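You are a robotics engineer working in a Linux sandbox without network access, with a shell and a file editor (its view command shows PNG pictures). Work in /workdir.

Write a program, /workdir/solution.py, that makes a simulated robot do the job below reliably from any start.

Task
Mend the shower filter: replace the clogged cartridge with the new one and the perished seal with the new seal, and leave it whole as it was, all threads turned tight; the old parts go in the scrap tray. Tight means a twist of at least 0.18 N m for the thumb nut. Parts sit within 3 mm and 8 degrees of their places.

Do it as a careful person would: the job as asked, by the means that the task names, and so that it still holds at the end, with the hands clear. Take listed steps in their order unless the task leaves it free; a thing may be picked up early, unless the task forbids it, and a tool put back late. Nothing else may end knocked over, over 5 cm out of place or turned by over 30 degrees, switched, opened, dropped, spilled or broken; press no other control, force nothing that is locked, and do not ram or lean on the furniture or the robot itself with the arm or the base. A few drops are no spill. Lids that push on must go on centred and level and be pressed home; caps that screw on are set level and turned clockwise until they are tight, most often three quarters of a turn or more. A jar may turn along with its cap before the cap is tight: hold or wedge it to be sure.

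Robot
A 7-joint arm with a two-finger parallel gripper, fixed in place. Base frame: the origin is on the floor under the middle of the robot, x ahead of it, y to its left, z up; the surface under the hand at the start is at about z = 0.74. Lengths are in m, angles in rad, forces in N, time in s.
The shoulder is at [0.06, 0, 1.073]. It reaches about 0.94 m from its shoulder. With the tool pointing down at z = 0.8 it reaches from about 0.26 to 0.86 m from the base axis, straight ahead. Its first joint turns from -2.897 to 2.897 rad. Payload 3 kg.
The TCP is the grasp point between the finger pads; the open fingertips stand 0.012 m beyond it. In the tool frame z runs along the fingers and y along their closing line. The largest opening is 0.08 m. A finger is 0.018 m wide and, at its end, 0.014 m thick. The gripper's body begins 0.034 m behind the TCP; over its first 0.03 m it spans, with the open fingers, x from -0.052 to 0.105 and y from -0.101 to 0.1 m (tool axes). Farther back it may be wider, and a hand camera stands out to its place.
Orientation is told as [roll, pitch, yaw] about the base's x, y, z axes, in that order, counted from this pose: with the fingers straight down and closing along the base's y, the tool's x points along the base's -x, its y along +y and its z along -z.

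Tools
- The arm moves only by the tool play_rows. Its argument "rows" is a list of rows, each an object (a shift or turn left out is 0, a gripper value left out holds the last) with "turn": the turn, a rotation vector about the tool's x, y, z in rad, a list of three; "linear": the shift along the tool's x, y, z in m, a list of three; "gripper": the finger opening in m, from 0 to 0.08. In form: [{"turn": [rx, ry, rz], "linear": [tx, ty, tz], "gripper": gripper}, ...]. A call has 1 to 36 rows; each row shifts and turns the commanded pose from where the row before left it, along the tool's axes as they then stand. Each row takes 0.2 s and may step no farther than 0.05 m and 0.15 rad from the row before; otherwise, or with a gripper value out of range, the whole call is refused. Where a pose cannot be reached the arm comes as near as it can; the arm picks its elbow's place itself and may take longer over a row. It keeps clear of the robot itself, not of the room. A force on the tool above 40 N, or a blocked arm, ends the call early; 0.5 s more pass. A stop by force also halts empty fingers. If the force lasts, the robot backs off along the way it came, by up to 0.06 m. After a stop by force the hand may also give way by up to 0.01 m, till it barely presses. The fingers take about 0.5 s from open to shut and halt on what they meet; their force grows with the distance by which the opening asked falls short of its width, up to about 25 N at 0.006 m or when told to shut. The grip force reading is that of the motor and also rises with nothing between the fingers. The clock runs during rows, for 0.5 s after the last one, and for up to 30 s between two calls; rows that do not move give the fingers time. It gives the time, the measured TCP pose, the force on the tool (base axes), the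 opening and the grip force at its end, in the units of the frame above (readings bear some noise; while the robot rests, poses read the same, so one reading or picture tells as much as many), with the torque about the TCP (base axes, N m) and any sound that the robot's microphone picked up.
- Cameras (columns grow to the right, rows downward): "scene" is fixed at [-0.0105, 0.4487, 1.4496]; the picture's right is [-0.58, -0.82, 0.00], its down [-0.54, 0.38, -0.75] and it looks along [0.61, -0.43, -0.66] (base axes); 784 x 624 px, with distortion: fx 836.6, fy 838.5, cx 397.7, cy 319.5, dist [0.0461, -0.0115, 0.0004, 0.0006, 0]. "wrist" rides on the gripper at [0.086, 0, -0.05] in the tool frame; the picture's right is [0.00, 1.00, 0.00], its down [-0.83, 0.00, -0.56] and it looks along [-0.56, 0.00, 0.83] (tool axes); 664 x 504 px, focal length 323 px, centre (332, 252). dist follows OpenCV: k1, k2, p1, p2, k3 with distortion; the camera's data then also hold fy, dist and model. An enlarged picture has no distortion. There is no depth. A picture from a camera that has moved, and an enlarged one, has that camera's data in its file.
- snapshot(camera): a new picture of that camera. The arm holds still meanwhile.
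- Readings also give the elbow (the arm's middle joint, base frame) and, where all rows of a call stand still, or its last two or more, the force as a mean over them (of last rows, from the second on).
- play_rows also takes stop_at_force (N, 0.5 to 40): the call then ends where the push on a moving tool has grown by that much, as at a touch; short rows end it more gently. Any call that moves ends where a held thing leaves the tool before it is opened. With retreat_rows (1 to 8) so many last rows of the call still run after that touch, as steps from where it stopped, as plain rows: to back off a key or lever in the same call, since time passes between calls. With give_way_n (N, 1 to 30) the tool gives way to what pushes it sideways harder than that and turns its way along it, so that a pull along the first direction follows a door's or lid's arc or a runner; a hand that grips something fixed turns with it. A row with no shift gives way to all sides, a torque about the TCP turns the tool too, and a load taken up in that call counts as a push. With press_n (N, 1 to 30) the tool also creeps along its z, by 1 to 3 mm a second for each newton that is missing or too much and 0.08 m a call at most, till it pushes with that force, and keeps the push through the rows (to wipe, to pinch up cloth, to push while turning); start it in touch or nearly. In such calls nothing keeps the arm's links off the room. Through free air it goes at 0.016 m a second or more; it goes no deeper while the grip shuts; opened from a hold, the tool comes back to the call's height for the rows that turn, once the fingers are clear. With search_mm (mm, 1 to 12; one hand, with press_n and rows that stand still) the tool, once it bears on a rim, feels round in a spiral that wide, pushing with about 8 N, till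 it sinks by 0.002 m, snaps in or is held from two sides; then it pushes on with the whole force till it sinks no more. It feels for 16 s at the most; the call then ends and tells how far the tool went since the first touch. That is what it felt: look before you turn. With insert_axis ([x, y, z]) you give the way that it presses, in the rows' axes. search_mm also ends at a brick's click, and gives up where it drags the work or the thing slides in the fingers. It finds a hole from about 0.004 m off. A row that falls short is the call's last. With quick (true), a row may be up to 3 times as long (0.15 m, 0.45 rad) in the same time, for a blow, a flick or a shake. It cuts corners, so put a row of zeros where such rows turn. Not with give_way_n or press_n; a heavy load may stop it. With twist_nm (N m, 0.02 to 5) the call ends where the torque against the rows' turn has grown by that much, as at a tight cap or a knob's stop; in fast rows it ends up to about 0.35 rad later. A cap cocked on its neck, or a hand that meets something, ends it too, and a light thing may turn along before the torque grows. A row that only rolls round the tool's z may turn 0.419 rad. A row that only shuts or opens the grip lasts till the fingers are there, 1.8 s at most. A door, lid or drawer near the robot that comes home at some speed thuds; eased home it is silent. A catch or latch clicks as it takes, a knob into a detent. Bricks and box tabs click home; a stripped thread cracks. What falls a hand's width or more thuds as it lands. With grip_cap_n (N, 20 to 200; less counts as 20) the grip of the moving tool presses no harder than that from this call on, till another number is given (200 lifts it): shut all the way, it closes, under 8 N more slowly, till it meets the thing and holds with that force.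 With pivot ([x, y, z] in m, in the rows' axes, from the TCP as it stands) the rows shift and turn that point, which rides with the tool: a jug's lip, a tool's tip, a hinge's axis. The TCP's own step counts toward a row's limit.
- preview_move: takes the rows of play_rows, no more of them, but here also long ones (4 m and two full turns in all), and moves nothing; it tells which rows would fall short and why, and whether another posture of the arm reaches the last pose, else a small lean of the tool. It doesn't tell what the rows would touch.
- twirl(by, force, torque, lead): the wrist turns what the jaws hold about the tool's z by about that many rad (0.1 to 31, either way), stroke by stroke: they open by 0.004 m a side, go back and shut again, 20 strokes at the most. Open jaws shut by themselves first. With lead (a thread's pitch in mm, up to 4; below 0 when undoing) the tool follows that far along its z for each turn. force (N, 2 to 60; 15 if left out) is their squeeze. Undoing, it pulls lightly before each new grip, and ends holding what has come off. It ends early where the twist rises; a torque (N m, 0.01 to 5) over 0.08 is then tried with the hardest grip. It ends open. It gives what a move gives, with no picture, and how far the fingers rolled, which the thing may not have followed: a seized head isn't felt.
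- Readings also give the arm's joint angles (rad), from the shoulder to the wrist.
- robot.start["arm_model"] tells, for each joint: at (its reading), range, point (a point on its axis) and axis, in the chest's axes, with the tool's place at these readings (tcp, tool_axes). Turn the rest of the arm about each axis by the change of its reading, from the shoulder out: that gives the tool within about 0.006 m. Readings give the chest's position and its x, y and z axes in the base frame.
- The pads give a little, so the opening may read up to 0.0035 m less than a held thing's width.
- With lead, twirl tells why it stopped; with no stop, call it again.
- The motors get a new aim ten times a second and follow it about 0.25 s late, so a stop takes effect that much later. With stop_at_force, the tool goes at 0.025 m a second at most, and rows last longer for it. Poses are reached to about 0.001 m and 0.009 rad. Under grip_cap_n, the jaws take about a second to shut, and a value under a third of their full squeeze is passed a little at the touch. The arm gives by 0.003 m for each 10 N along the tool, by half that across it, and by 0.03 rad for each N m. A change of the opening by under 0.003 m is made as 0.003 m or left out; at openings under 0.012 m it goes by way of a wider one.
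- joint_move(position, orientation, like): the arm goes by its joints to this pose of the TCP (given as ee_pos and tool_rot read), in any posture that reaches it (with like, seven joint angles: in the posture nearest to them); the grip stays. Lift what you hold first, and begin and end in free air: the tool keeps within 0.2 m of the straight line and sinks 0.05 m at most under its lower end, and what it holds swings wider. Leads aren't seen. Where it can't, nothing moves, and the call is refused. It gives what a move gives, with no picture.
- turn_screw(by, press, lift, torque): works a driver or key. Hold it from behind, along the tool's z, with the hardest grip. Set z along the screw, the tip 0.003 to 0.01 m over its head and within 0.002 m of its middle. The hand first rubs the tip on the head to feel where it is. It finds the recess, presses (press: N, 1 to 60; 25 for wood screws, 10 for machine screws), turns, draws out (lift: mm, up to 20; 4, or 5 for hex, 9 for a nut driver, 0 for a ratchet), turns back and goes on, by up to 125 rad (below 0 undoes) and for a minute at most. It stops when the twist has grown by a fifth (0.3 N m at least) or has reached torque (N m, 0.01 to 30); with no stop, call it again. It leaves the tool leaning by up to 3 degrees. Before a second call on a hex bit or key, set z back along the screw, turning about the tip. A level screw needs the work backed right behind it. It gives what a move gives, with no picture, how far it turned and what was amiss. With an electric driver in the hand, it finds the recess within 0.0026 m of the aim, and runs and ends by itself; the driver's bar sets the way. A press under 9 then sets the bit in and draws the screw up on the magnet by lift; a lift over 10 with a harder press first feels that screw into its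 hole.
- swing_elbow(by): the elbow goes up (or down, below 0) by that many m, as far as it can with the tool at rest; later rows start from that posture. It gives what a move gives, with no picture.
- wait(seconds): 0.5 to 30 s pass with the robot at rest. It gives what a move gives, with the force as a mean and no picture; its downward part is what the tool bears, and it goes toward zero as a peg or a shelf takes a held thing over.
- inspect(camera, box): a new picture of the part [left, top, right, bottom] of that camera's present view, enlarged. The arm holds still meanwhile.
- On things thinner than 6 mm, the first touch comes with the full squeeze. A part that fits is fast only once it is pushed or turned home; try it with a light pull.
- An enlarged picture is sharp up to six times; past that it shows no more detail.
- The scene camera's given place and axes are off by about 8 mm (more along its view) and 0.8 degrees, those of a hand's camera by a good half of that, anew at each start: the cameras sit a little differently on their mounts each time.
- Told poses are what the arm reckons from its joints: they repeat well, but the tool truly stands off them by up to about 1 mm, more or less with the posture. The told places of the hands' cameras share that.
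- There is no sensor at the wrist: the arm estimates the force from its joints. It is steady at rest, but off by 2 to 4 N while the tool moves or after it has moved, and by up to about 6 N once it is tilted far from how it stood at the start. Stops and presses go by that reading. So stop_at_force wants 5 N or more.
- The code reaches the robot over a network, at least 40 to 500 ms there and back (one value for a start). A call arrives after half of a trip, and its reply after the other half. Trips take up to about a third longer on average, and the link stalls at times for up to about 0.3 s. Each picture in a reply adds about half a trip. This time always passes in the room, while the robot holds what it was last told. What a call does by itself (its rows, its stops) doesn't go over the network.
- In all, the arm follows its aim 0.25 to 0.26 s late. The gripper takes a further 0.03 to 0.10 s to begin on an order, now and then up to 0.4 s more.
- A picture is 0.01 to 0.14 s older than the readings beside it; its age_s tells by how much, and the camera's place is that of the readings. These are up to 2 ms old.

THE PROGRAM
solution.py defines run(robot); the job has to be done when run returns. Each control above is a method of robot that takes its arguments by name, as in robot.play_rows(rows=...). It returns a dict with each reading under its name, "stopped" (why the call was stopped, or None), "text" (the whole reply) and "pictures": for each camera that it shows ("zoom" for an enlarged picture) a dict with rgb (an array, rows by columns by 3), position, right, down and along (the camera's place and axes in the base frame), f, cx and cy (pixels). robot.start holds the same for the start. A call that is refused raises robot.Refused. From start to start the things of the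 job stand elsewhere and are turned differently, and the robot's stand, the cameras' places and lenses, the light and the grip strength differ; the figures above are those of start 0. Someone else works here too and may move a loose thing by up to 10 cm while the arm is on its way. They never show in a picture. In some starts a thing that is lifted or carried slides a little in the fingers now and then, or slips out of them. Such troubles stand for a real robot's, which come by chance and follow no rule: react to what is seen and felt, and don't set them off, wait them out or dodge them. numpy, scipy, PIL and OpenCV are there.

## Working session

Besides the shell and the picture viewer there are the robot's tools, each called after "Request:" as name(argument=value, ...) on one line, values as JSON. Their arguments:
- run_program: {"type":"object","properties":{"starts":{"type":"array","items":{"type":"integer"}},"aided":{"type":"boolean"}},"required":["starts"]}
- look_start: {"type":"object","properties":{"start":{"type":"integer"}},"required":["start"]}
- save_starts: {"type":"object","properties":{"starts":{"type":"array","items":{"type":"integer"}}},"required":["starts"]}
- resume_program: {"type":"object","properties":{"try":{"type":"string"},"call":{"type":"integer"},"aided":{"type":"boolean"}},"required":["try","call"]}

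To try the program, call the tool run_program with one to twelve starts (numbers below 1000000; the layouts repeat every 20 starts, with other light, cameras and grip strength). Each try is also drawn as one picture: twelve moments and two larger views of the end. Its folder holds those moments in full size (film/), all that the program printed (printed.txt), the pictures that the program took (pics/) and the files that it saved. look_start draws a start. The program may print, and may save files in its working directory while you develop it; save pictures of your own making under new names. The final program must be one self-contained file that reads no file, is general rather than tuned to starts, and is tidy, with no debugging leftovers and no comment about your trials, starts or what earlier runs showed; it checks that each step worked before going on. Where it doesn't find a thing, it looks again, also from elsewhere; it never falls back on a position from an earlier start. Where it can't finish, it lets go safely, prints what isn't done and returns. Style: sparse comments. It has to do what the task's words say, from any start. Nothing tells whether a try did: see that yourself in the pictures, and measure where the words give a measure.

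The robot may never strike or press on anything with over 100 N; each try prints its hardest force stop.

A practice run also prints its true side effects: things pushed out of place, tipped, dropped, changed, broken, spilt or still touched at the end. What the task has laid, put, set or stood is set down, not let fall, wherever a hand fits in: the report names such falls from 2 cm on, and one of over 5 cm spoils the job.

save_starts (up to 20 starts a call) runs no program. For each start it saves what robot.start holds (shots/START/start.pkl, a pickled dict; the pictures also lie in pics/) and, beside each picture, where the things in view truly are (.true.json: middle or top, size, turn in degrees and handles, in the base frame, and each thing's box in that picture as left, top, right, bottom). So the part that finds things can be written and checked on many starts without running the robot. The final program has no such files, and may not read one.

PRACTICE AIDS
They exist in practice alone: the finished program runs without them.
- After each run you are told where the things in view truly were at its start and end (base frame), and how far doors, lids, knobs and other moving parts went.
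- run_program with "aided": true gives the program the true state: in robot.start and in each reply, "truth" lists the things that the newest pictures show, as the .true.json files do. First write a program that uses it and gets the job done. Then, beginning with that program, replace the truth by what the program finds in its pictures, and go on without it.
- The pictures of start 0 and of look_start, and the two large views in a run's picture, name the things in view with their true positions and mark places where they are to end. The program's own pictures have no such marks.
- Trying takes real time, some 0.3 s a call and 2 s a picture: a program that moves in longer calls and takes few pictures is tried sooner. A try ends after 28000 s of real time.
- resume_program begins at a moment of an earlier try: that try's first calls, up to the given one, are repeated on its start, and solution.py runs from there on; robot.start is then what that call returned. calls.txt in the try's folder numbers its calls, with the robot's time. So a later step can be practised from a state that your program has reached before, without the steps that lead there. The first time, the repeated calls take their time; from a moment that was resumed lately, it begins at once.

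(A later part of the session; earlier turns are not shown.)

```bash
cd /workdir; cat src/a_vision.py
```

```text
"""Mends the shower filter: swaps its cartridge and seal, and screws it together again."""
from contextlib import suppress
from dataclasses import dataclass
from functools import cached_property
from itertools import product

import cv2
import numpy as np
from scipy.optimize import least_squares
from scipy.spatial.transform import Rotation

MM = 1e-3
UP = np.array([0.0, 0.0, 1.0])
TOOL_DOWN = np.diag([-1.0, 1.0, -1.0])
TIP = 0.012
PALM = 0.034
PITCH = 1.25 * MM

# Heights above the table and sizes of the fixtures.
PLATE_TOP, PORT_TOP, BLOCK_TOP, ROD_TOP, WHOLE_MIDDLE = 0.010, 0.046, 0.089, 0.154, 0.103
TRAY_FLOOR, TRAY_RIM, SCRAP_RIM = 0.004, 0.011, 0.028
PLATE_SIZE, TRAY_SIZE, SCRAP_SIZE = (0.15, 0.10), (0.16, 0.11), (0.156, 0.116)

NONE, BLUE, RED, WHITE, BROWN, GREY, HOLE, GLASS, WOOD, GREEN, METAL, DARK = range(12)


def unit(v):
    return v / np.maximum(np.linalg.norm(v, axis=-1, keepdims=True), 1e-12)


def turn(vector):
    return Rotation.from_rotvec(vector).as_matrix()


def at(xy, z):
    return np.array([xy[0], xy[1], z], float)


def heading(angle):
    return np.array([np.cos(angle), np.sin(angle), 0.0])


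def angle_between(a, b):
    return float(np.arccos(np.clip(np.dot(a, b), -1, 1)))


def apart(a, b):
    return float(np.hypot(a[0] - b[0], a[1] - b[1]))


def frame(axis):
    x = unit(np.cross([0, 1, 0] if abs(axis[1]) < 0.9 else [1, 0, 0], axis))
    return np.column_stack([x, np.cross(axis, x), axis])


def sample(image, uv):
    uv = np.clip(uv, -9, 9999).astype(np.float32)
    return cv2.remap(image, uv[..., 0], uv[..., 1], cv2.INTER_LINEAR)


def disc(radius):
    return cv2.getStructuringElement(cv2.MORPH_ELLIPSE, (2 * int(radius) + 1,) * 2)


@dataclass
class Pose:
    centre: np.ndarray
    axis: np.ndarray
    score: float = 0.0


class Shape:
    """A solid of revolution. Outline: (radius, height, colour up to the next point), in mm."""

    def __init__(self, colour, outline, body=None, reversible=False):
        self.colour, self.body, self.reversible = colour, body, reversible
        points = np.array([p[:2] for p in outline]) * MM
        self.radius, self.height = points.max(axis=0)
        self.points = points - [0, self.height / 2]
        self.labels = [p[2] for p in outline]
        self.size = float(np.hypot(self.radius, self.height / 2))

    def tilt(self, axis):
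        return float(np.arccos(np.clip(abs(axis[2]) if self.reversible else axis[2], -1, 1)))

    def width(self, axis, closing):
        """What fingers span that close along or across the axis."""
        return self.height if abs(axis @ closing) > 0.7 else 2 * self.radius

    def half_height(self, axis):
        """How far the centre lies above the lowest point."""
        side = np.sqrt(max(0.0, 1 - axis[2] ** 2))
        return float(np.max(self.points[:, 0] * side - self.points[:, 1] * axis[2]))

    def cast(self, pose, origin, rays, through=NONE):
        """The colour that each ray meets first, other than `through`."""
        axes = frame(pose.axis)
        o, d = (origin - pose.centre) @ axes, rays @ axes
        dd, od = d[..., 0] ** 2 + d[..., 1] ** 2, o[0] * d[..., 0] + o[1] * d[..., 1]
        oo, dz = o[0] ** 2 + o[1] ** 2, d[..., 2]
        nearest, seen = np.full(dz.shape, np.inf), np.zeros(dz.shape, int)
        with np.errstate(all='ignore'):
            for (r0, z0), (r1, z1), label in zip(self.points, np.roll(self.points, -1, 0), self.labels):
                if label == through:
                    continue
                if z0 == z1:
                    t = (z0 - o[2]) / dz
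                    hits = [(t, (np.sqrt(oo + 2 * t * od + t * t * dd) - r0) / (r1 - r0))]
                else:
                    k = (r1 - r0) / (z1 - z0)
                    r = r0 + k * (o[2] - z0)
                    a, b = dd - (k * dz) ** 2, od - r * k * dz
                    root = np.sqrt(b * b - a * (oo - r * r))
                    hits = [(t, (o[2] + t * dz - z0) / (z1 - z0)) for t in ((-b - root) / a, (root - b) / a)]
                for t, share in hits:
                    first = (t > 0) & (t < nearest) & (share >= 0) & (share <= 1)
                    nearest[first], seen[first] = t[first], label
        return seen

    def edges(self, pose, view):
        """Points on the border of the shape's main colour, with their outward normals in the picture."""
        axes = frame(pose.axis)
        eye = (view.origin - pose.centre) @ axes
        points, tangents = [], []
        for (r0, z0), (r1, z1) in zip(self.points, np.roll(self.points, -1, 0)):
            if r0 < 10 * MM:
                continue
            a = np.linspace(0, 2 * np.pi, int(r0 / MM * 5), endpoint=False)
            points.append(np.column_stack([r0 * np.cos(a), r0 * np.sin(a), np.full(len(a), z0)]))
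            tangents.append(np.column_stack([-np.sin(a), np.cos(a), 0 * a]))
            if r0 == r1 and np.hypot(*eye[:2]) > r0:
                z = np.linspace(z0, z1, int(abs(z1 - z0) / MM) + 2)[1:-1]
                for side in (-1, 1):
                    a = np.arctan2(eye[1], eye[0]) + side * np.arccos(r0 / np.hypot(*eye[:2]))
                    points.append(r0 * heading(a) + np.outer(z, UP))
                    tangents.append(np.tile(UP, (len(z), 1)))
        points = np.vstack(points) @ axes.T + pose.centre
        uv, normals = view.normals(points, np.vstack(tangents) @ axes.T)
        a, b = (self.cast(pose, view.origin, view.rays(uv + s * normals)) for s in (-0.03, 0.03))
        keep = ((a == self.colour) != (b == self.colour)) & (a != HOLE) & (b != HOLE) & view.sees(uv)
        normals[b == self.colour] *= -1
        return points[keep], normals[keep]


def cartridge(pleats):
    return Shape(BLUE, [(6.7, 0, BLUE), (21.3, 0, BLUE), (22, 0.7, BLUE), (22, 3, BLUE), (20.5, 3, pleats),
                        (20.5, 33, BLUE), (22, 33, BLUE), (22, 35.3, BLUE), (21.3, 36, BLUE), (6.7, 36, HOLE),
                        (5.2, 34.5, HOLE), (5.2, 1.5, HOLE)], body=pleats, reversible=True)


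def seal(colour):
    return Shape(colour, [(5.5, 0, colour), (11.3, 0, colour), (12, 0.7, colour), (12, 8.3, colour),
                          (11.3, 9, colour), (5.5, 9, HOLE), (4.5, 8, HOLE), (4.5, 1, HOLE)], reversible=True)


NUT_OUTSIDE = [(15, 0, BLUE), (15.7, 0.7, BLUE), (15.7, 15.5, BLUE), (15.2, 16, BLUE), (15.2, 19, BLUE),
               (13.2, 21, BLUE), (0, 21, BLUE)]
COVER_OUTSIDE = [(28.4, 0, BLUE), (29, 0, BLUE), (29, 6, GLASS), (28.6, 6, GLASS), (28.6, 82, BLUE), (29, 82, BLUE),
                 (29, 85.3, BLUE), (28.3, 86, BLUE)]
COVER_INSIDE = [(5.2, 82, BLUE), (28.4, 82, GLASS), (28.4, 6, BLUE)]
NUT = Shape(BLUE, NUT_OUTSIDE + [(0, 16, HOLE), (4, 16, HOLE), (4, 1, HOLE), (5, 0, BLUE)])
COVER = Shape(BLUE, COVER_OUTSIDE + [(5.2, 86, HOLE)] + COVER_INSIDE)
WHOLE = Shape(BLUE, COVER_OUTSIDE + [(12, 86, HOLE), (12, 95, BLUE)] + [(r, z + 95, c) for r, z, c in NUT_OUTSIDE]
              + [(0, 82, BLUE)] + COVER_INSIDE)


@dataclass
class Rectangle:
    xy: np.ndarray
    yaw: float
    size: tuple

    def local(self, points):
        return (np.asarray(points)[..., :2] - self.xy) @ turn(self.yaw * UP)[:2, :2]

    def world(self, points):
        return np.asarray(points) @ turn(self.yaw * UP)[:2, :2].T + self.xy

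    def inset(self, points):
        """How far the points lie inside."""
        return np.min(np.array(self.size) / 2 - np.abs(self.local(points)), axis=-1)


def plate_edges(plate, table, view):
    """Points on the outline of the filter's base plate, with their outward normals in the picture."""
    points, tangents, outward = [], [], []
    for side in range(4):
        out, along = heading(plate.yaw + side * np.pi / 2), heading(plate.yaw + (side + 1) * np.pi / 2)
        reach, length = plate.size[side % 2] / 2 - 0.2 * MM, plate.size[1 - side % 2] / 2 - 8 * MM
        faces_camera = (view.origin[:2] - plate.xy) @ out[:2] > reach
        steps = np.linspace(-length, length, int(length / MM / 2))
        points.append(at(plate.xy, table + (0.0058 if faces_camera else PLATE_TOP)) + reach * out
                      + np.outer(steps, along))
        tangents.append(np.tile(along, (len(steps), 1)))
        outward.append(np.tile(out, (len(steps), 1)))
    points = np.vstack(points)
    uv, normals = view.normals(points, np.vstack(tangents))
    normals *= np.sign(np.sum((view.project(points + MM * np.vstack(outward)) - uv) * normals, 1))[:, None]
    hidden = WHOLE.cast(Pose(at(plate.xy, table + WHOLE_MIDDLE), UP), view.origin, view.rays(uv)) != NONE
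    keep = view.sees(uv) & ~hidden
    return points[keep], normals[keep]


class View:
    """A picture with its camera. `mount` corrects the told place: shift and turn in the camera's axes."""

    def __init__(self, picture, mount=np.zeros(6)):
        self.rgb = np.ascontiguousarray(picture['rgb'][..., :3]).astype(np.float32)
        axes = np.column_stack([picture[k] for k in ('right', 'down', 'along')])
        self.told = np.array(picture['position'], float), Rotation.from_matrix(axes).as_matrix()
        self.focal = np.array([picture['f'], picture.get('fy', picture['f'])], float)
        self.middle = np.array([picture['cx'], picture['cy']], float) - 0.5
        self.dist = np.array(picture.get('dist', np.zeros(5)), float)
        self.clear = np.zeros(self.rgb.shape[:2], np.float32)
        self.clear[2:-2, 2:-2] = 1
        self.maps = {}
        self.remount(mount)

    def remount(self, mount):
        position, axes = self.told
        self.origin, self.axes = position + axes @ mount[:3], axes @ turn(mount[3:])

    def distort(self, xy):
        k1, k2, p1, p2, k3 = self.dist
        x, y = xy[..., 0], xy[..., 1]
        rr = np.minimum(x * x + y * y, 2.0)
        gain = 1 + rr * (k1 + rr * (k2 + rr * k3))
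        return np.stack([x * gain + 2 * p1 * x * y + p2 * (rr + 2 * x * x),
                         y * gain + 2 * p2 * x * y + p1 * (rr + 2 * y * y)], -1)

    def project(self, points):
        c = (points - self.origin) @ self.axes
        xy = c[..., :2] / np.maximum(c[..., 2:], 1e-4)
        return (self.distort(xy) if self.dist.any() else xy) * self.focal + self.middle

    def rays(self, uv):
        xy = seen = (uv - self.middle) / self.focal
        for _ in range(6 if self.dist.any() else 0):
            xy = xy + seen - self.distort(xy)
        return np.concatenate([xy, np.ones(xy.shape[:-1] + (1,))], -1) @ self.axes.T

    def on_level(self, uv, z):
        rays = self.rays(np.asarray(uv, float))
        return self.origin + rays * (z - self.origin[2]) / np.minimum(rays[..., 2:], -1e-3)

    def scale(self, point):
        """Pixels per metre at a point."""
        return self.focal[0] / max((point - self.origin) @ self.axes[:, 2], 0.02)

    def normals(self, points, tangents):
        uv = self.project(points)
        along = unit(self.project(points + 1e-5 * tangents) - uv)
        return uv, along[:, ::-1] * [1, -1]

    def sees(self, uv):
        return sample(self.clear, np.reshape(uv, (-1, 1, 2)))[:, 0] > 0.99

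    def hide(self, points):
        hull = cv2.convexHull(np.clip(self.project(points), -2e4, 2e4).astype(np.int32))
        cv2.fillConvexPoly(self.clear, hull, 0)

    @cached_property
    def hsv(self):
        return cv2.split(cv2.cvtColor(cv2.GaussianBlur(self.rgb, (0, 0), 0.7), cv2.COLOR_RGB2HSV))

    @cached_property
    def warmth(self):
        red, _, blue = cv2.split(cv2.GaussianBlur(self.rgb, (0, 0), 1))
        return (red - blue) / (red + blue + 1)

    def of_table(self, image, usual):
        hue, sat, val = self.hsv
        wood = (hue > 18) & (hue < 52) & (sat > 0.2) & (sat < 0.65) & (val > 90)
        return float(np.median(image[wood])) if wood.mean() > 0.03 else usual

    @cached_property
    def light(self):
        return self.of_table(self.hsv[2], 190.0)

    def mask(self, colour):
        if colour not in self.maps:
            hue, sat, val = self.hsv
            shade = val / self.light
            tests = {
                BLUE: lambda: (hue > 195) & (hue < 255) & (sat > 0.2) & (sat * shade > 0.14),
                RED: lambda: ((hue < 14) | (hue > 340)) & (sat > 0.5) & (sat * val > 25),
                GREEN: lambda: (hue > 80) & (hue < 165) & (sat > 0.3),
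                WOOD: lambda: (hue > 18) & (hue < 52) & (sat > 0.2) & (sat < 0.72) & (shade > 0.5),
                BROWN: lambda: ((hue < 32) | (hue > 330)) & (sat > 0.4) & (shade < 0.65),
                WHITE: lambda: (sat < 0.33) & (shade > 0.2),
                GREY: lambda: (sat < 0.26) & (shade < 1.0) & (self.warmth + 0.3 * shade > self.of_table(self.warmth, 0.24) - 0.1),
                METAL: lambda: (sat < 0.2) & (shade > 0.42),
                DARK: lambda: (sat < 0.4) & (shade < 0.65) & ((hue > 170) | (sat < 0.15)),
            }
            self.maps[colour] = tests[colour]().astype(np.float32)
        return self.maps[colour]

    def contrast(self, colour):
        """An image that is brighter inside things of this colour than around them."""
        if colour == GREY:
            return 100 * cv2.GaussianBlur(self.mask(GREY), (0, 0), 1)
        return self.rgb @ np.array({BLUE: (-1, 0, 1), RED: (1, -1.6, 0.3)}[colour], np.float32)

    def match(self, image, points, normals, reach):
        """For each point, the nearby place along its normal where the image falls most steeply."""
        uv = self.project(points)
        steps = np.arange(-int(reach) - 2, int(reach) + 2.1, 0.5)
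        line = uv[:, None] + steps[:, None] * normals[:, None]
        profile = sum(sample(image, line + s * normals[:, None, ::-1] * [1, -1]) for s in (-1, 0, 1)) / 3
        fall = profile[:, :-4] + profile[:, 1:-3] - profile[:, 3:-1] - profile[:, 4:]
        steps = steps[2:-2]
        best = np.argmax(fall * (1 - 0.5 * (steps / (reach + 1)) ** 2), axis=1)
        inner, rows = np.clip(best, 1, len(steps) - 2), np.arange(len(uv))
        a, b, c = (fall[rows, inner + i] for i in (-1, 0, 1))
        offset = steps[inner] + 0.5 * np.clip(0.5 * (c - a) / np.maximum(2 * b - a - c, 1e-3), -1, 1)
        found = uv + offset[:, None] * normals
        return found, (b > 16) & (best == inner) & self.sees(found)


def solve(residuals, guess, prior):
    """Robust least squares over changes whose expected sizes are `prior`."""
    def cost(x):
        r = residuals(x * prior)
        return np.concatenate([np.sign(r) * np.sqrt(np.log1p(r * r)), x])
    return least_squares(cost, guess / prior, max_nfev=12).x * prior


class Matches:
    """Model points paired with the edges that a view shows near them."""

    def __init__(self, view, colour, points, normals, centre, reach):
        scale = view.scale(centre)
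        self.view, self.total = view, len(points)
        self.noise = max(0.6, 0.15 * MM * scale, 0.3 * reach * scale)
        uv, good = np.zeros((0, 2)), np.zeros(0, bool)
        if self.total:
            uv, good = view.match(view.contrast(colour), points, normals, max(2, reach * scale))
        self.points, self.normals, self.uv = points[good], normals[good], uv[good]

    def errors(self, points):
        return np.sum((self.view.project(points) - self.uv) * self.normals, 1) / self.noise


NARROWING = (1, 0.6, 0.35, 0.2, 0.15)


def fit_shape(shape, start, views, slack, axes=np.eye(3), reach=0.004):
    """Fits a shape to its edges. `slack`: how far it may shift along, and turn about, each of the axes."""
    prior, change = np.maximum(slack, 1e-9), np.zeros(6)

    def moved(x):
        return start.centre + axes @ x[:3], turn(axes @ x[3:])

    for share in NARROWING:
        centre, spin = moved(change)
        pose = Pose(centre, spin @ start.axis)
        found = [Matches(v, shape.colour, *shape.edges(pose, v), centre, share * reach) for v in views]
        if sum(len(m.points) for m in found) < 12:
            return Pose(start.centre, start.axis)
        offsets = [(m.points - centre) @ spin for m in found]

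        def residuals(x):
            c, s = moved(x)
            return np.concatenate([m.errors(p @ s.T + c) for m, p in zip(found, offsets)])
        change = solve(residuals, change, prior)
    centre, spin = moved(change)
    return Pose(centre, spin @ start.axis, np.sum(np.abs(residuals(change)) < 2) / sum(m.total for m in found))


def fit_plate(plate, table, view, reach=0.005):
    """The plate fitted to its edges, and the share of its outline that agrees."""
    for share in NARROWING:
        centre = at(plate.xy, table)
        found = Matches(view, BLUE, *plate_edges(plate, table, view), centre, share * reach)
        if len(found.points) < 30:
            return plate, 0.0

        def residuals(x):
            return found.errors((found.points - centre) @ turn(x[2] * UP).T + centre + at(x, 0))
        change = solve(residuals, np.zeros(3), np.array([0.01, 0.01, 0.1]))
        plate = Rectangle(plate.xy + change[:2], plate.yaw + change[2], plate.size)
    return plate, np.sum(np.abs(residuals(change)) < 2) / found.total


def calibrate(views, plate, table, table_slack):
    """Fits the hand camera's mount together with the whole filter, which all the views show."""
    prior, x = np.array([0.004] * 3 + [0.008] * 3 + [0.02, 0.02, table_slack, 0.1]), np.zeros(10)

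    def state(x):
        for view in views:
            view.remount(x[:6])
        return Rectangle(plate.xy + x[6:8], plate.yaw + x[9], plate.size), table + x[8]

    for reach in (0.012, 0.009, 0.006, 0.004, 0.002, 0.001, 0.001):
        now, level = state(x)
        foot, whole = at(now.xy, level), Pose(at(now.xy, level + WHOLE_MIDDLE), UP)
        found = [Matches(v, BLUE, *WHOLE.edges(whole, v), whole.centre, reach) for v in views]
        found += [Matches(v, BLUE, *plate_edges(now, level, v), foot, reach) for v in views]

        def residuals(x):
            new, height = state(x)
            spin = turn((new.yaw - now.yaw) * UP)
            return np.concatenate([m.errors((m.points - foot) @ spin.T + at(new.xy, height)) for m in found])
        x = solve(residuals, x, prior)
    return x[:6], *state(x)


def slide_shape(shape, pose, view, reach):
    """Slides a shape over its level to where the view's colours agree with it best."""
    scale = view.scale(pose.centre)
    step = max(shape.size * scale / 22, 0.5)
    inner, extra = 34, int(min(reach * scale / step, 150))
    line = step * np.arange(-inner - extra, inner + extra + 1)
    middle = view.project(pose.centre)
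    grid = middle + np.stack(np.meshgrid(line, line), -1)
    rays = view.rays(grid[extra:len(line) - extra, extra:len(line) - extra])
    labels = shape.cast(pose, view.origin, rays, through=GLASS if shape is COVER else NONE)
    clear = sample(view.clear, grid)

    def share(image, region):
        region = region.astype(np.float32)
        seen = cv2.matchTemplate(clear, region, cv2.TM_CCORR)
        total = cv2.matchTemplate(sample(image, grid) * clear, region, cv2.TM_CCORR)
        return total / np.maximum(seen, 0.6 * region.sum() + 1e-3)

    main = (labels == shape.colour).astype(np.uint8)
    halo = (cv2.dilate(main, disc(5)) > cv2.dilate(main, disc(1))) & (labels != HOLE)
    score = share(view.mask(shape.colour), main) - share(view.mask(shape.colour), halo)
    if shape.body and np.sum(labels == shape.body) > 40:
        score -= 0.5 * (1 - share(view.mask(shape.body), labels == shape.body))
    row, column = np.unravel_index(np.argmax(score), score.shape)
    centre = view.on_level(middle + step * (np.array([column, row]) - extra), pose.centre[2])
    return Pose(centre, pose.axis, float(score[row, column]))


def blobs(view, colour, z, least=25e-6):
    """Where patches of a colour would be if they lay at the given height."""
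    _, _, stats, middles = cv2.connectedComponentsWithStats((view.mask(colour) * view.clear).astype(np.uint8))
    places = view.on_level(middles[1:], z)
    return [p for p, area in zip(places, stats[1:, cv2.CC_STAT_AREA]) if area > max(8, least * view.scale(p) ** 2)]


def ground_share(shape, pose, view):
    """The share of table top or green tray in what surrounds a shape in the picture."""
    a = np.linspace(0, 2 * np.pi, 40, endpoint=False)
    ring = np.column_stack([np.cos(a), np.sin(a)]) * view.scale(pose.centre)
    uv = view.project(pose.centre) + np.stack([(shape.size + gap) * ring for gap in (0.004, 0.012, 0.02)])
    ground = sample((view.mask(WOOD) + view.mask(GREEN)) * view.clear, uv)
    return float(ground.sum() / max(sample(view.clear, uv).sum(), 30))


def hole_contrast(shape, pose, view):
    """How much darker the middle of the end that faces the camera is than the ring around it."""
    end = pose.axis * np.sign((view.origin - pose.centre) @ pose.axis)
    a = np.linspace(0, 2 * np.pi, 24, endpoint=False)
    ring = np.column_stack([np.cos(a), np.sin(a), 0 * a]) @ frame(end).T
    middle, around = (np.median(sample(view.hsv[2], view.project(pose.centre + end * shape.height / 2 + r * ring)[None]))
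                      for r in (2.5 * MM, 9 * MM))
    return float(1 - middle / max(around, 1))


def find_rectangle(views, size, z, colours, near, reach):
    """The best rectangle of these colours, with wood around it, at a height and near a place."""
    step, border = 0.0025, 0.018
    inner = int((np.hypot(*size) / 2 + border) / step) + 2
    extra = int(reach / step)
    line = step * np.arange(-inner - extra, inner + extra + 1)
    grid = np.stack(np.meshgrid(line, line), -1)
    points = np.dstack([grid + near[:2], np.full(grid.shape[:2], z)])
    seen = inside = wood = 0
    for view in views:
        uv = view.project(points)
        seen = seen + sample(view.clear, uv)
        inside = inside + sample(np.max([view.mask(c) for c in colours], axis=0) * view.clear, uv)
        wood = wood + sample(view.mask(WOOD) * view.clear, uv)
    inside, wood = inside / np.maximum(seen, 1), wood / np.maximum(seen, 1)
    best = -1, None
    for yaw in np.radians(np.arange(0, 180, 3)):
        inset = Rectangle(np.zeros(2), yaw, size).inset(grid[extra:len(line) - extra, extra:len(line) - extra])
        body, halo = inset > 0, (inset <= 0) & (inset > -border)
        edge = body & (inset < border)
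        kernel = (0.5 * body / body.sum() + 0.5 * edge / edge.sum() - halo / halo.sum()).astype(np.float32)
        score = cv2.matchTemplate(inside - 0.5 * wood, kernel, cv2.TM_CCORR) / 1.5
        row, column = np.unravel_index(np.argmax(score), score.shape)
        if score[row, column] > best[0]:
            best = score[row, column], Rectangle(near[:2] + step * (np.array([column, row]) - extra), yaw, size)
    return best[1], float(best[0])


def find_filter(views, table):
    """The base plate under the assembled filter, or None."""
    best, centre = 0.25, None
    for spot in (p for view in views for p in blobs(view, BLUE, table + 0.135, 2e-4) if 0.3 < np.hypot(*p[:2]) < 0.9):
        fits = [slide_shape(WHOLE, Pose(at(spot, table + WHOLE_MIDDLE), UP), view, 0.04) for view in views]
        fits = sorted(fits, key=lambda fit: fit.score)[-2:]
        score = np.mean([fit.score for fit in fits]) - 5 * apart(fits[0].centre, fits[1].centre)
        if score > best:
            best, centre = score, (fits[0].centre + fits[1].centre) / 2
    if centre is None:
        return None
    return Rectangle(centre[:2], find_rectangle(views, PLATE_SIZE, table + PLATE_TOP, [DARK], centre, 0.01)[0].yaw,
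                     PLATE_SIZE)
```

```bash
cd /workdir; cat src/b_arm.py
```

```text
class Trouble(Exception):
    """A step cannot be done."""


class Blocked(Trouble):
    """The arm does not get to a pose."""


class Dropped(Exception):
    """The part has left the fingers."""


def azimuth(point):
    return float(np.arctan2(point[1], point[0]))


def tool(yaw, lean=(0.0, 0.0)):
    return turn(yaw * UP) @ TOOL_DOWN @ turn([lean[0], lean[1], 0.0])


def yaw_and_lean(rot, position):
    """Inverse of `tool`, with the yaw on the branch that the last joint reaches."""
    z = rot[:, 2]
    swing = turn(unit(np.cross(-UP, z)) * angle_between(-UP, z))
    level = swing.T @ rot
    middle = azimuth(position) + 0.78
    yaw = middle + (np.arctan2(-level[1, 0], -level[0, 0]) - middle + np.pi) % (2 * np.pi) - np.pi
    return yaw, Rotation.from_matrix(level.T @ rot).as_rotvec()[:2]


def stretch(position, rot):
    """The share of its length that the arm needs for a pose."""
    wrist = position - 0.207 * rot[:, 2] - [0.06, 0.0, 1.073]
    wrist -= 0.088 * unit(wrist - (wrist @ rot[:, 2]) * rot[:, 2])
    return float(np.linalg.norm(wrist)) / 0.719


def reachable(position, rot):
    return (stretch(position, rot) < 0.993 and np.hypot(*position[:2]) > 0.3
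            and -1.75 < yaw_and_lean(rot, position)[0] - azimuth(position) < 3.3)


def wrist_points(position, rot):
    """The underside of the wrist joint, which comes low when the fingers point outward."""
    z, outward = rot[:, 2], heading(azimuth(position))
    centre = position - 0.207 * z - 0.088 * unit(outward - (outward @ z) * z)
    return centre + box((-0.05, 0.05), (-0.05, 0.05), (-0.07, -0.07), 0.02)


def box(x, y, z, spacing=0.008):
    axes = [np.linspace(a, b, int((b - a) / spacing) + 2 if b > a else 1) for a, b in (x, y, z)]
    return np.stack(np.meshgrid(*axes), -1).reshape(-1, 3)


def finger(opening, side):
    inner = opening / 2
    points = np.vstack([box((-0.009, 0.009), (inner, inner + thick), (z, z), 0.005)
                        for z, thick in ((TIP, 0.014), (-0.005, 0.015), (-0.02, 0.022), (-PALM, 0.028))])
    return points * [1, side, 1]


HAND_BODY = np.vstack([box((-0.052, 0.045), (-0.101, 0.101), (-PALM, -PALM)),
                       box((0.045, 0.108), (-0.03, 0.03), (-PALM, -PALM)),
                       box((-0.052, -0.052), (-0.101, 0.101), (-0.11, -PALM), 0.02),
                       box((0.12, 0.12), (-0.03, 0.03), (-0.09, -0.05), 0.015),
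                       box((-0.065, 0.065), (-0.065, 0.065), (-0.3, -0.12), 0.03)])


YAWS = np.arange(-1.6, 3.1, 0.2)
LEANS = np.radians(np.arange(-30, 66, 5))


def hand_points(opening):
    return np.vstack([finger(opening, 1), finger(opening, -1), HAND_BODY])


class Arm:
    """Moves by absolute poses. Rows are relative to the commanded pose, of which `aim` keeps track."""

    def __init__(self, robot):
        self.robot = robot
        self.loaded, self.missed = False, []
        self.read(robot.start)
        self.resync()

    def read(self, reply):
        self.reply = reply
        self.position = np.array(reply['ee_pos'], float)
        self.rot = Rotation.from_euler('xyz', reply['tool_rot']).as_matrix() @ TOOL_DOWN
        self.opening, self.squeeze = reply['opening'], reply['grip_force']

    def resync(self):
        self.aim, self.aim_rot, self.checks = self.position.copy(), self.rot.copy(), 0

    @property
    def yaw(self):
        return yaw_and_lean(self.aim_rot, self.aim)[0]

    def setbacks(self, position, rot):
        """How often the arm has failed to get to a pose like this."""
        return sum(apart(position, p) < 0.05 and Rotation.from_matrix(rot.T @ r).magnitude() < 0.3 for p, r in self.missed)

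    def play(self, rows, **options):
        """Plays rows; tells whether a touch or a twist ended them."""
        self.read(self.robot.play_rows(rows=rows, **options))
        stopped = self.reply['stopped']
        if stopped or 'press_n' in options:
            self.resync()
        if self.loaded and (self.opening < 0.004 or self.squeeze < 1 or 'left the tool' in (stopped or '')):
            self.loaded = False
            raise Dropped()
        return bool(stopped)

    def rows_through(self, path, speed, eased):
        """Rows along a path of (x, y, z, yaw, lean x, lean y), from the present aim on."""
        yaw, lean = yaw_and_lean(self.aim_rot, self.aim)
        path = np.vstack([np.r_[self.aim, yaw, lean], path])
        steps = np.diff(path, axis=0)
        rate = min(0.135, 0.05 + 0.7 * speed)
        length = np.maximum(np.linalg.norm(steps[:, :3], axis=1) / (0.2 * speed),
                            (np.abs(steps[:, 3]) + np.linalg.norm(steps[:, 4:], axis=1)) / rate)
        length = np.r_[0, np.cumsum(length + 1e-9)]
        ramp = min(3, int(length[-1] / 2) + 1) if eased else 0
        count = int(np.ceil(length[-1])) + ramp
        pace = np.minimum(np.minimum(np.arange(count), np.arange(count)[::-1]) + 1, ramp + 1)
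        marks = np.r_[0, np.cumsum(pace)] * length[-1] / pace.sum()
        poses = np.column_stack([np.interp(marks, length, column) for column in path.T])
        rots = [tool(p[3], p[4:]) for p in poses]
        rows = [{'linear': (a.T @ d).tolist(), 'turn': Rotation.from_matrix(a.T @ b).as_rotvec().tolist()}
                for a, b, d in zip(rots, rots[1:], np.diff(poses[:, :3], axis=0))]
        return rows, poses[-1, :3], rots[-1]

    def follow(self, path, speed, touch=None, opening=None):
        """Follows a path; tells whether something stopped it."""
        rows, end, end_rot = self.rows_through(path, speed, eased=not touch)
        if opening is not None:
            rows[0]['gripper'] = float(opening)
        moves = np.linalg.norm(end - self.aim) > 3 * MM
        for first in range(0, len(rows), 36):
            if self.play(rows[first:first + 36], **({'stop_at_force': touch} if touch else {})):
                return True
            if 'out of reach' in self.reply['text']:
                self.resync()
                self.missed.append((end, end_rot))
                raise Blocked('a pose is out of reach')
        self.aim, self.aim_rot = end, end_rot
        if moves:
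            self.checks += 1
            gain = 1 if np.linalg.norm(self.position - end) > 2 * MM else 1 / min(self.checks + 0.3, 3)
            self.aim = end + gain * (self.position - end)
            self.aim_rot = end_rot @ turn(gain * Rotation.from_matrix(end_rot.T @ self.rot).as_rotvec())
        return False

    def move(self, position, rot=None, speed=0.08, touch=None, opening=None):
        yaw, lean = yaw_and_lean(self.aim_rot if rot is None else rot, position)
        return self.follow([np.r_[position, yaw, lean]], speed, touch, opening)

    def feel(self, position, rot=None, force=6.0, speed=0.02):
        """Goes slowly to a place; tells whether it met something. A touch counts once it repeats."""
        way = unit(position - self.aim)
        last = None
        for _ in range(14):
            if not self.move(position, rot, speed, touch=force):
                return False
            if last is not None and np.linalg.norm(self.position - last) < 1.2 * MM:
                break
            last = self.position
            self.move(self.aim - 1.5 * MM * way, speed=0.02)
        return True

    def grip(self, opening):
        self.loaded = False
        self.play([{'gripper': float(opening)}, {}])
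        self.resync()

    def spin(self, angle, rise=0.0, rate=0.4, **options):
        """Turns about the tool's axis, anticlockwise from above, while rising."""
        count = int(abs(angle) / rate) + 1
        stopped = self.play([{'turn': [0, 0, -angle / count], 'linear': [0, 0, -rise / count]}] * count, **options)
        self.resync()
        return stopped

    def shift(self, depth):
        """Moves the commanded pose along the tool's axis, even against what stops the tool."""
        self.play([{'linear': [0, 0, depth / 2]}] * 2)
        self.resync()

    def wring(self, depth, force):
        """Goes down while turning, until it pushes with that force."""
        self.move(self.aim - depth * UP, turn(-40 * depth * UP) @ self.aim_rot, speed=0.007, touch=force)

    def weight(self):
        return -self.reply['force'][2]

    def held_down(self, free_weight):
        """Pulls lightly; tells whether what the hand holds is fast."""
        for _ in range(5):
            self.shift(-1.5 * MM)
            if self.weight() > free_weight + 5:
                self.shift(1.5 * MM)
                return True
        return False

    def twist(self):
        """The torque that resists a clockwise turn."""
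        return self.reply['ft_torque'][2]


class Eyes:
    """Takes pictures, with the fingers masked out."""

    def __init__(self, robot, arm):
        self.robot, self.arm, self.mount = robot, arm, np.zeros(6)
        view = View(robot.start['pictures']['wrist'])
        self.place, self.axes = (view.origin - arm.position) @ arm.rot, arm.rot.T @ view.axes
        self.focal, self.size = view.focal[0], np.array(view.rgb.shape[1::-1])

    def look(self, centre=None, radius=0.0):
        """The hand camera's view, enlarged around a place if one is given."""
        arm = self.arm
        if centre is None:
            picture = self.robot.snapshot(camera='wrist')['pictures']['wrist']
        else:
            ray = ((centre - arm.position) @ arm.rot - self.place) @ self.axes
            scale = self.focal / max(ray[2], 0.03)
            half = self.size / 2 * np.clip(2 * radius * scale / self.size[1], 0.2, 0.95)
            middle = np.clip(ray[:2] * scale + self.size / 2, half, self.size - half)
            corners = np.rint(np.r_[middle - half, middle + half]).astype(int).tolist()
            picture = self.robot.inspect(camera='wrist', box=corners)['pictures']['zoom']
        view = View(picture, self.mount)
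        for side in (-1, 1):
            view.hide((finger(arm.opening, side) * [1.15, 1, 1.1]) @ arm.rot.T + arm.position)
        return view

    def scene(self):
        view = View(self.robot.snapshot(camera='scene')['pictures']['scene'])
        view.hide(hand_points(self.arm.opening) @ self.arm.rot.T + self.arm.position)
        return view


class Bench:
    """A map of the table: free wood, and the heights of what stands on it."""

    CELL, CORNER, CELLS = 0.0025, np.array([0.05, -0.75]), (480, 680)

    def __init__(self):
        self.xy = np.stack(np.meshgrid(*(np.arange(n) for n in self.CELLS), indexing='ij'), -1) * self.CELL + self.CORNER
        self.level = 0.74
        self.plate = self.tray = self.scrap = None
        self.top = np.ones(self.CELLS, bool)
        self.clutter = np.zeros(self.CELLS, np.float32)

    def read(self, image, points):
        cell = np.clip(np.rint((np.asarray(points)[..., :2] - self.CORNER) / self.CELL).astype(int), 0,
                       np.array(self.CELLS) - 1)
        return image[cell[..., 0], cell[..., 1]]

    def distance(self, region):
        """For each cell of a region, how far its border is."""
        return cv2.distanceTransform(region.astype(np.uint8), cv2.DIST_L2, 5) * self.CELL

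    def survey(self, views):
        points = np.dstack([self.xy, np.full(self.CELLS, self.level)])
        wood, bright = np.zeros(self.CELLS, bool), np.zeros(self.CELLS, bool)
        for view in views:
            uv = view.project(points)
            wood |= sample(view.mask(WOOD) * view.clear, uv) > 0.9
            bright |= sample(view.hsv[2] * view.clear, uv) > 0.6 * view.light
        for rectangle in (self.plate, self.tray, self.scrap):
            wood |= rectangle.inset(self.xy) > -0.025
        wood = cv2.morphologyEx(wood.astype(np.uint8), cv2.MORPH_CLOSE, disc(2))
        _, labels = cv2.connectedComponents(cv2.morphologyEx(wood, cv2.MORPH_OPEN, disc(6)))
        self.top = labels == self.read(labels, self.plate.xy)
        unknown = cv2.morphologyEx((bright & ~self.top).astype(np.uint8), cv2.MORPH_OPEN, disc(5)) > 0
        self.clutter = (unknown * np.minimum(0.03 + 2.5 * self.distance(~self.top), 0.27)).astype(np.float32)

    def near_top(self, xy, reach):
        return any(self.read(self.top, xy[:2] + reach * share * heading(a)[:2])
                   for share in (0, 0.5, 1) for a in np.arange(0, 6, np.pi / 4))

    def free_spots(self, room, near):
        """Pairs of a bare place on the table and how awkward it is."""
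        bare = self.distance(self.top & (room.grown[0] < self.level + MM))[::6, ::6].ravel()
        xy = self.xy[::6, ::6].reshape(-1, 2)
        radius = np.linalg.norm(xy, axis=1)
        cost = (0.05 * np.linalg.norm(xy - near[:2], axis=1) + 0.2 * np.maximum(0.1 - bare, 0)
                + 0.3 * np.maximum(np.abs(radius - 0.56) - 0.14, 0))
        return [(xy[i], cost[i]) for i in np.argsort(cost + (bare < 0.04))[:25]]

    def ground(self, xy):
        if self.plate.inset(xy) > 0:
            return self.level + PLATE_TOP
        trays = [r for r in (self.tray, self.scrap) if r is not None]
        return self.level + (TRAY_FLOOR if any(r.inset(xy) > 0 for r in trays) else 0.0)

    def heights(self, things):
        """Heights above the floor of the fixtures and of the given (shape, pose) pairs."""
        image = self.clutter.copy()

        def add(region, height):
            image[region] = np.maximum(image[region], height)

        for tray, rim in ((self.tray, TRAY_RIM), (self.scrap, SCRAP_RIM)):
            if tray is not None:
                inset = tray.inset(self.xy)
                add(inset > 0, TRAY_FLOOR)
                add((inset > -0.003) & (inset < 0.007), rim + 3 * MM)
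        local = self.plate.local(self.xy)
        radius = np.linalg.norm(local, axis=-1)
        add(self.plate.inset(self.xy) > 0, PLATE_TOP)
        add((radius < 0.034) | (np.abs(local) < [0.062, 0.014]).all(-1), PORT_TOP)
        add(radius < 0.024, BLOCK_TOP)
        add(radius < 0.008, ROD_TOP)
        for shape, pose in things:
            outline = (shape_points(shape, pose)[:, :2] - self.CORNER) / self.CELL
            hull = cv2.convexHull(np.rint(outline[:, ::-1]).astype(np.int32))
            region = cv2.fillConvexPoly(np.zeros(self.CELLS, np.uint8), hull, 1) > 0
            add(region, pose.centre[2] + shape.half_height(-pose.axis) - self.level)
        return image + np.float32(self.level)


def shape_points(shape, pose):
    a = np.linspace(0, 2 * np.pi, 20, endpoint=False)
    ring = shape.radius * np.column_stack([np.cos(a), np.sin(a), 0 * a])
    points = np.vstack([ring + z * shape.height * UP for z in (-0.5, 0, 0.5)]
                       + [0.5 * ring + z * shape.height * UP for z in (-0.5, 0.5)])
    return points @ frame(pose.axis).T + pose.centre


def tip_depth(rot):
    """How far the fingertips reach below the TCP."""
    return float(-np.min(finger(0.02, 1) @ rot[2]))


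def stance(shape, in_hand):
    """The hand's lean for setting a held part down, and by how much its tilt then misses the aim.

    The aim is that it stands, if the hand can lean so far, and otherwise that it lies."""
    axis = -in_hand.axis if shape.reversible and in_hand.axis[2] > 0 else in_hand.axis
    if shape.tilt(-axis) < 0.05:
        return 0.0, 0.0
    slant, standing, lying = np.arctan2(axis[0], -axis[2]), [], []
    for lean in np.r_[LEANS, np.clip(slant, LEANS[0], LEANS[-1])]:
        rot = tool(0.0, (0, lean))
        tilt = shape.tilt(rot @ axis)
        height = max(shape.half_height(rot @ axis) - rot[2] @ in_hand.centre, tip_depth(rot))
        if height + np.min(HAND_BODY @ rot[2]) > 2 * MM:
            standing.append((tilt, lean))
            lying.append((abs(tilt - np.pi / 2) + 0.1 * abs(lean), lean))
    if min(standing)[0] < 0.6 * np.arctan2(shape.radius, shape.height / 2):
        return min(standing)[::-1]
    return min(lying)[1], 2 + min(lying)[0]


class Room:
    """Tells how much room the hand has among the things on the table."""

    MARGINS = (0, 1, 2, 3, 5, 8)

    def __init__(self, bench, things):
        self.bench = bench
        heights = bench.heights(things)
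        self.grown = [cv2.dilate(heights, disc(m)) for m in self.MARGINS]

    def gap(self, points):
        """The sideways gap around some points, up to 0.02 m; below -0.1 if they meet something."""
        gap = None
        for cells, heights in zip(self.MARGINS, self.grown):
            inside = np.sum(points[:, 2] < self.bench.read(heights, points) + 0.3 * MM)
            if inside:
                return -0.1 - 0.01 * np.sqrt(inside) if gap is None else gap
            gap = cells * self.bench.CELL
        return gap

    def margin(self, points, position, rot):
        """The gap around the wrist and these tool points."""
        return self.gap(np.vstack([points @ rot.T + position, wrist_points(position, rot)]))

    def lowest(self, points, xy, rot):
        """The tool's height at which these points just clear what is under and near them."""
        points = np.vstack([points @ rot.T + at(xy, 0), wrist_points(at(xy, 0), rot)])
        return float(np.max(self.bench.read(self.grown[-1], points) - points[:, 2]))
```

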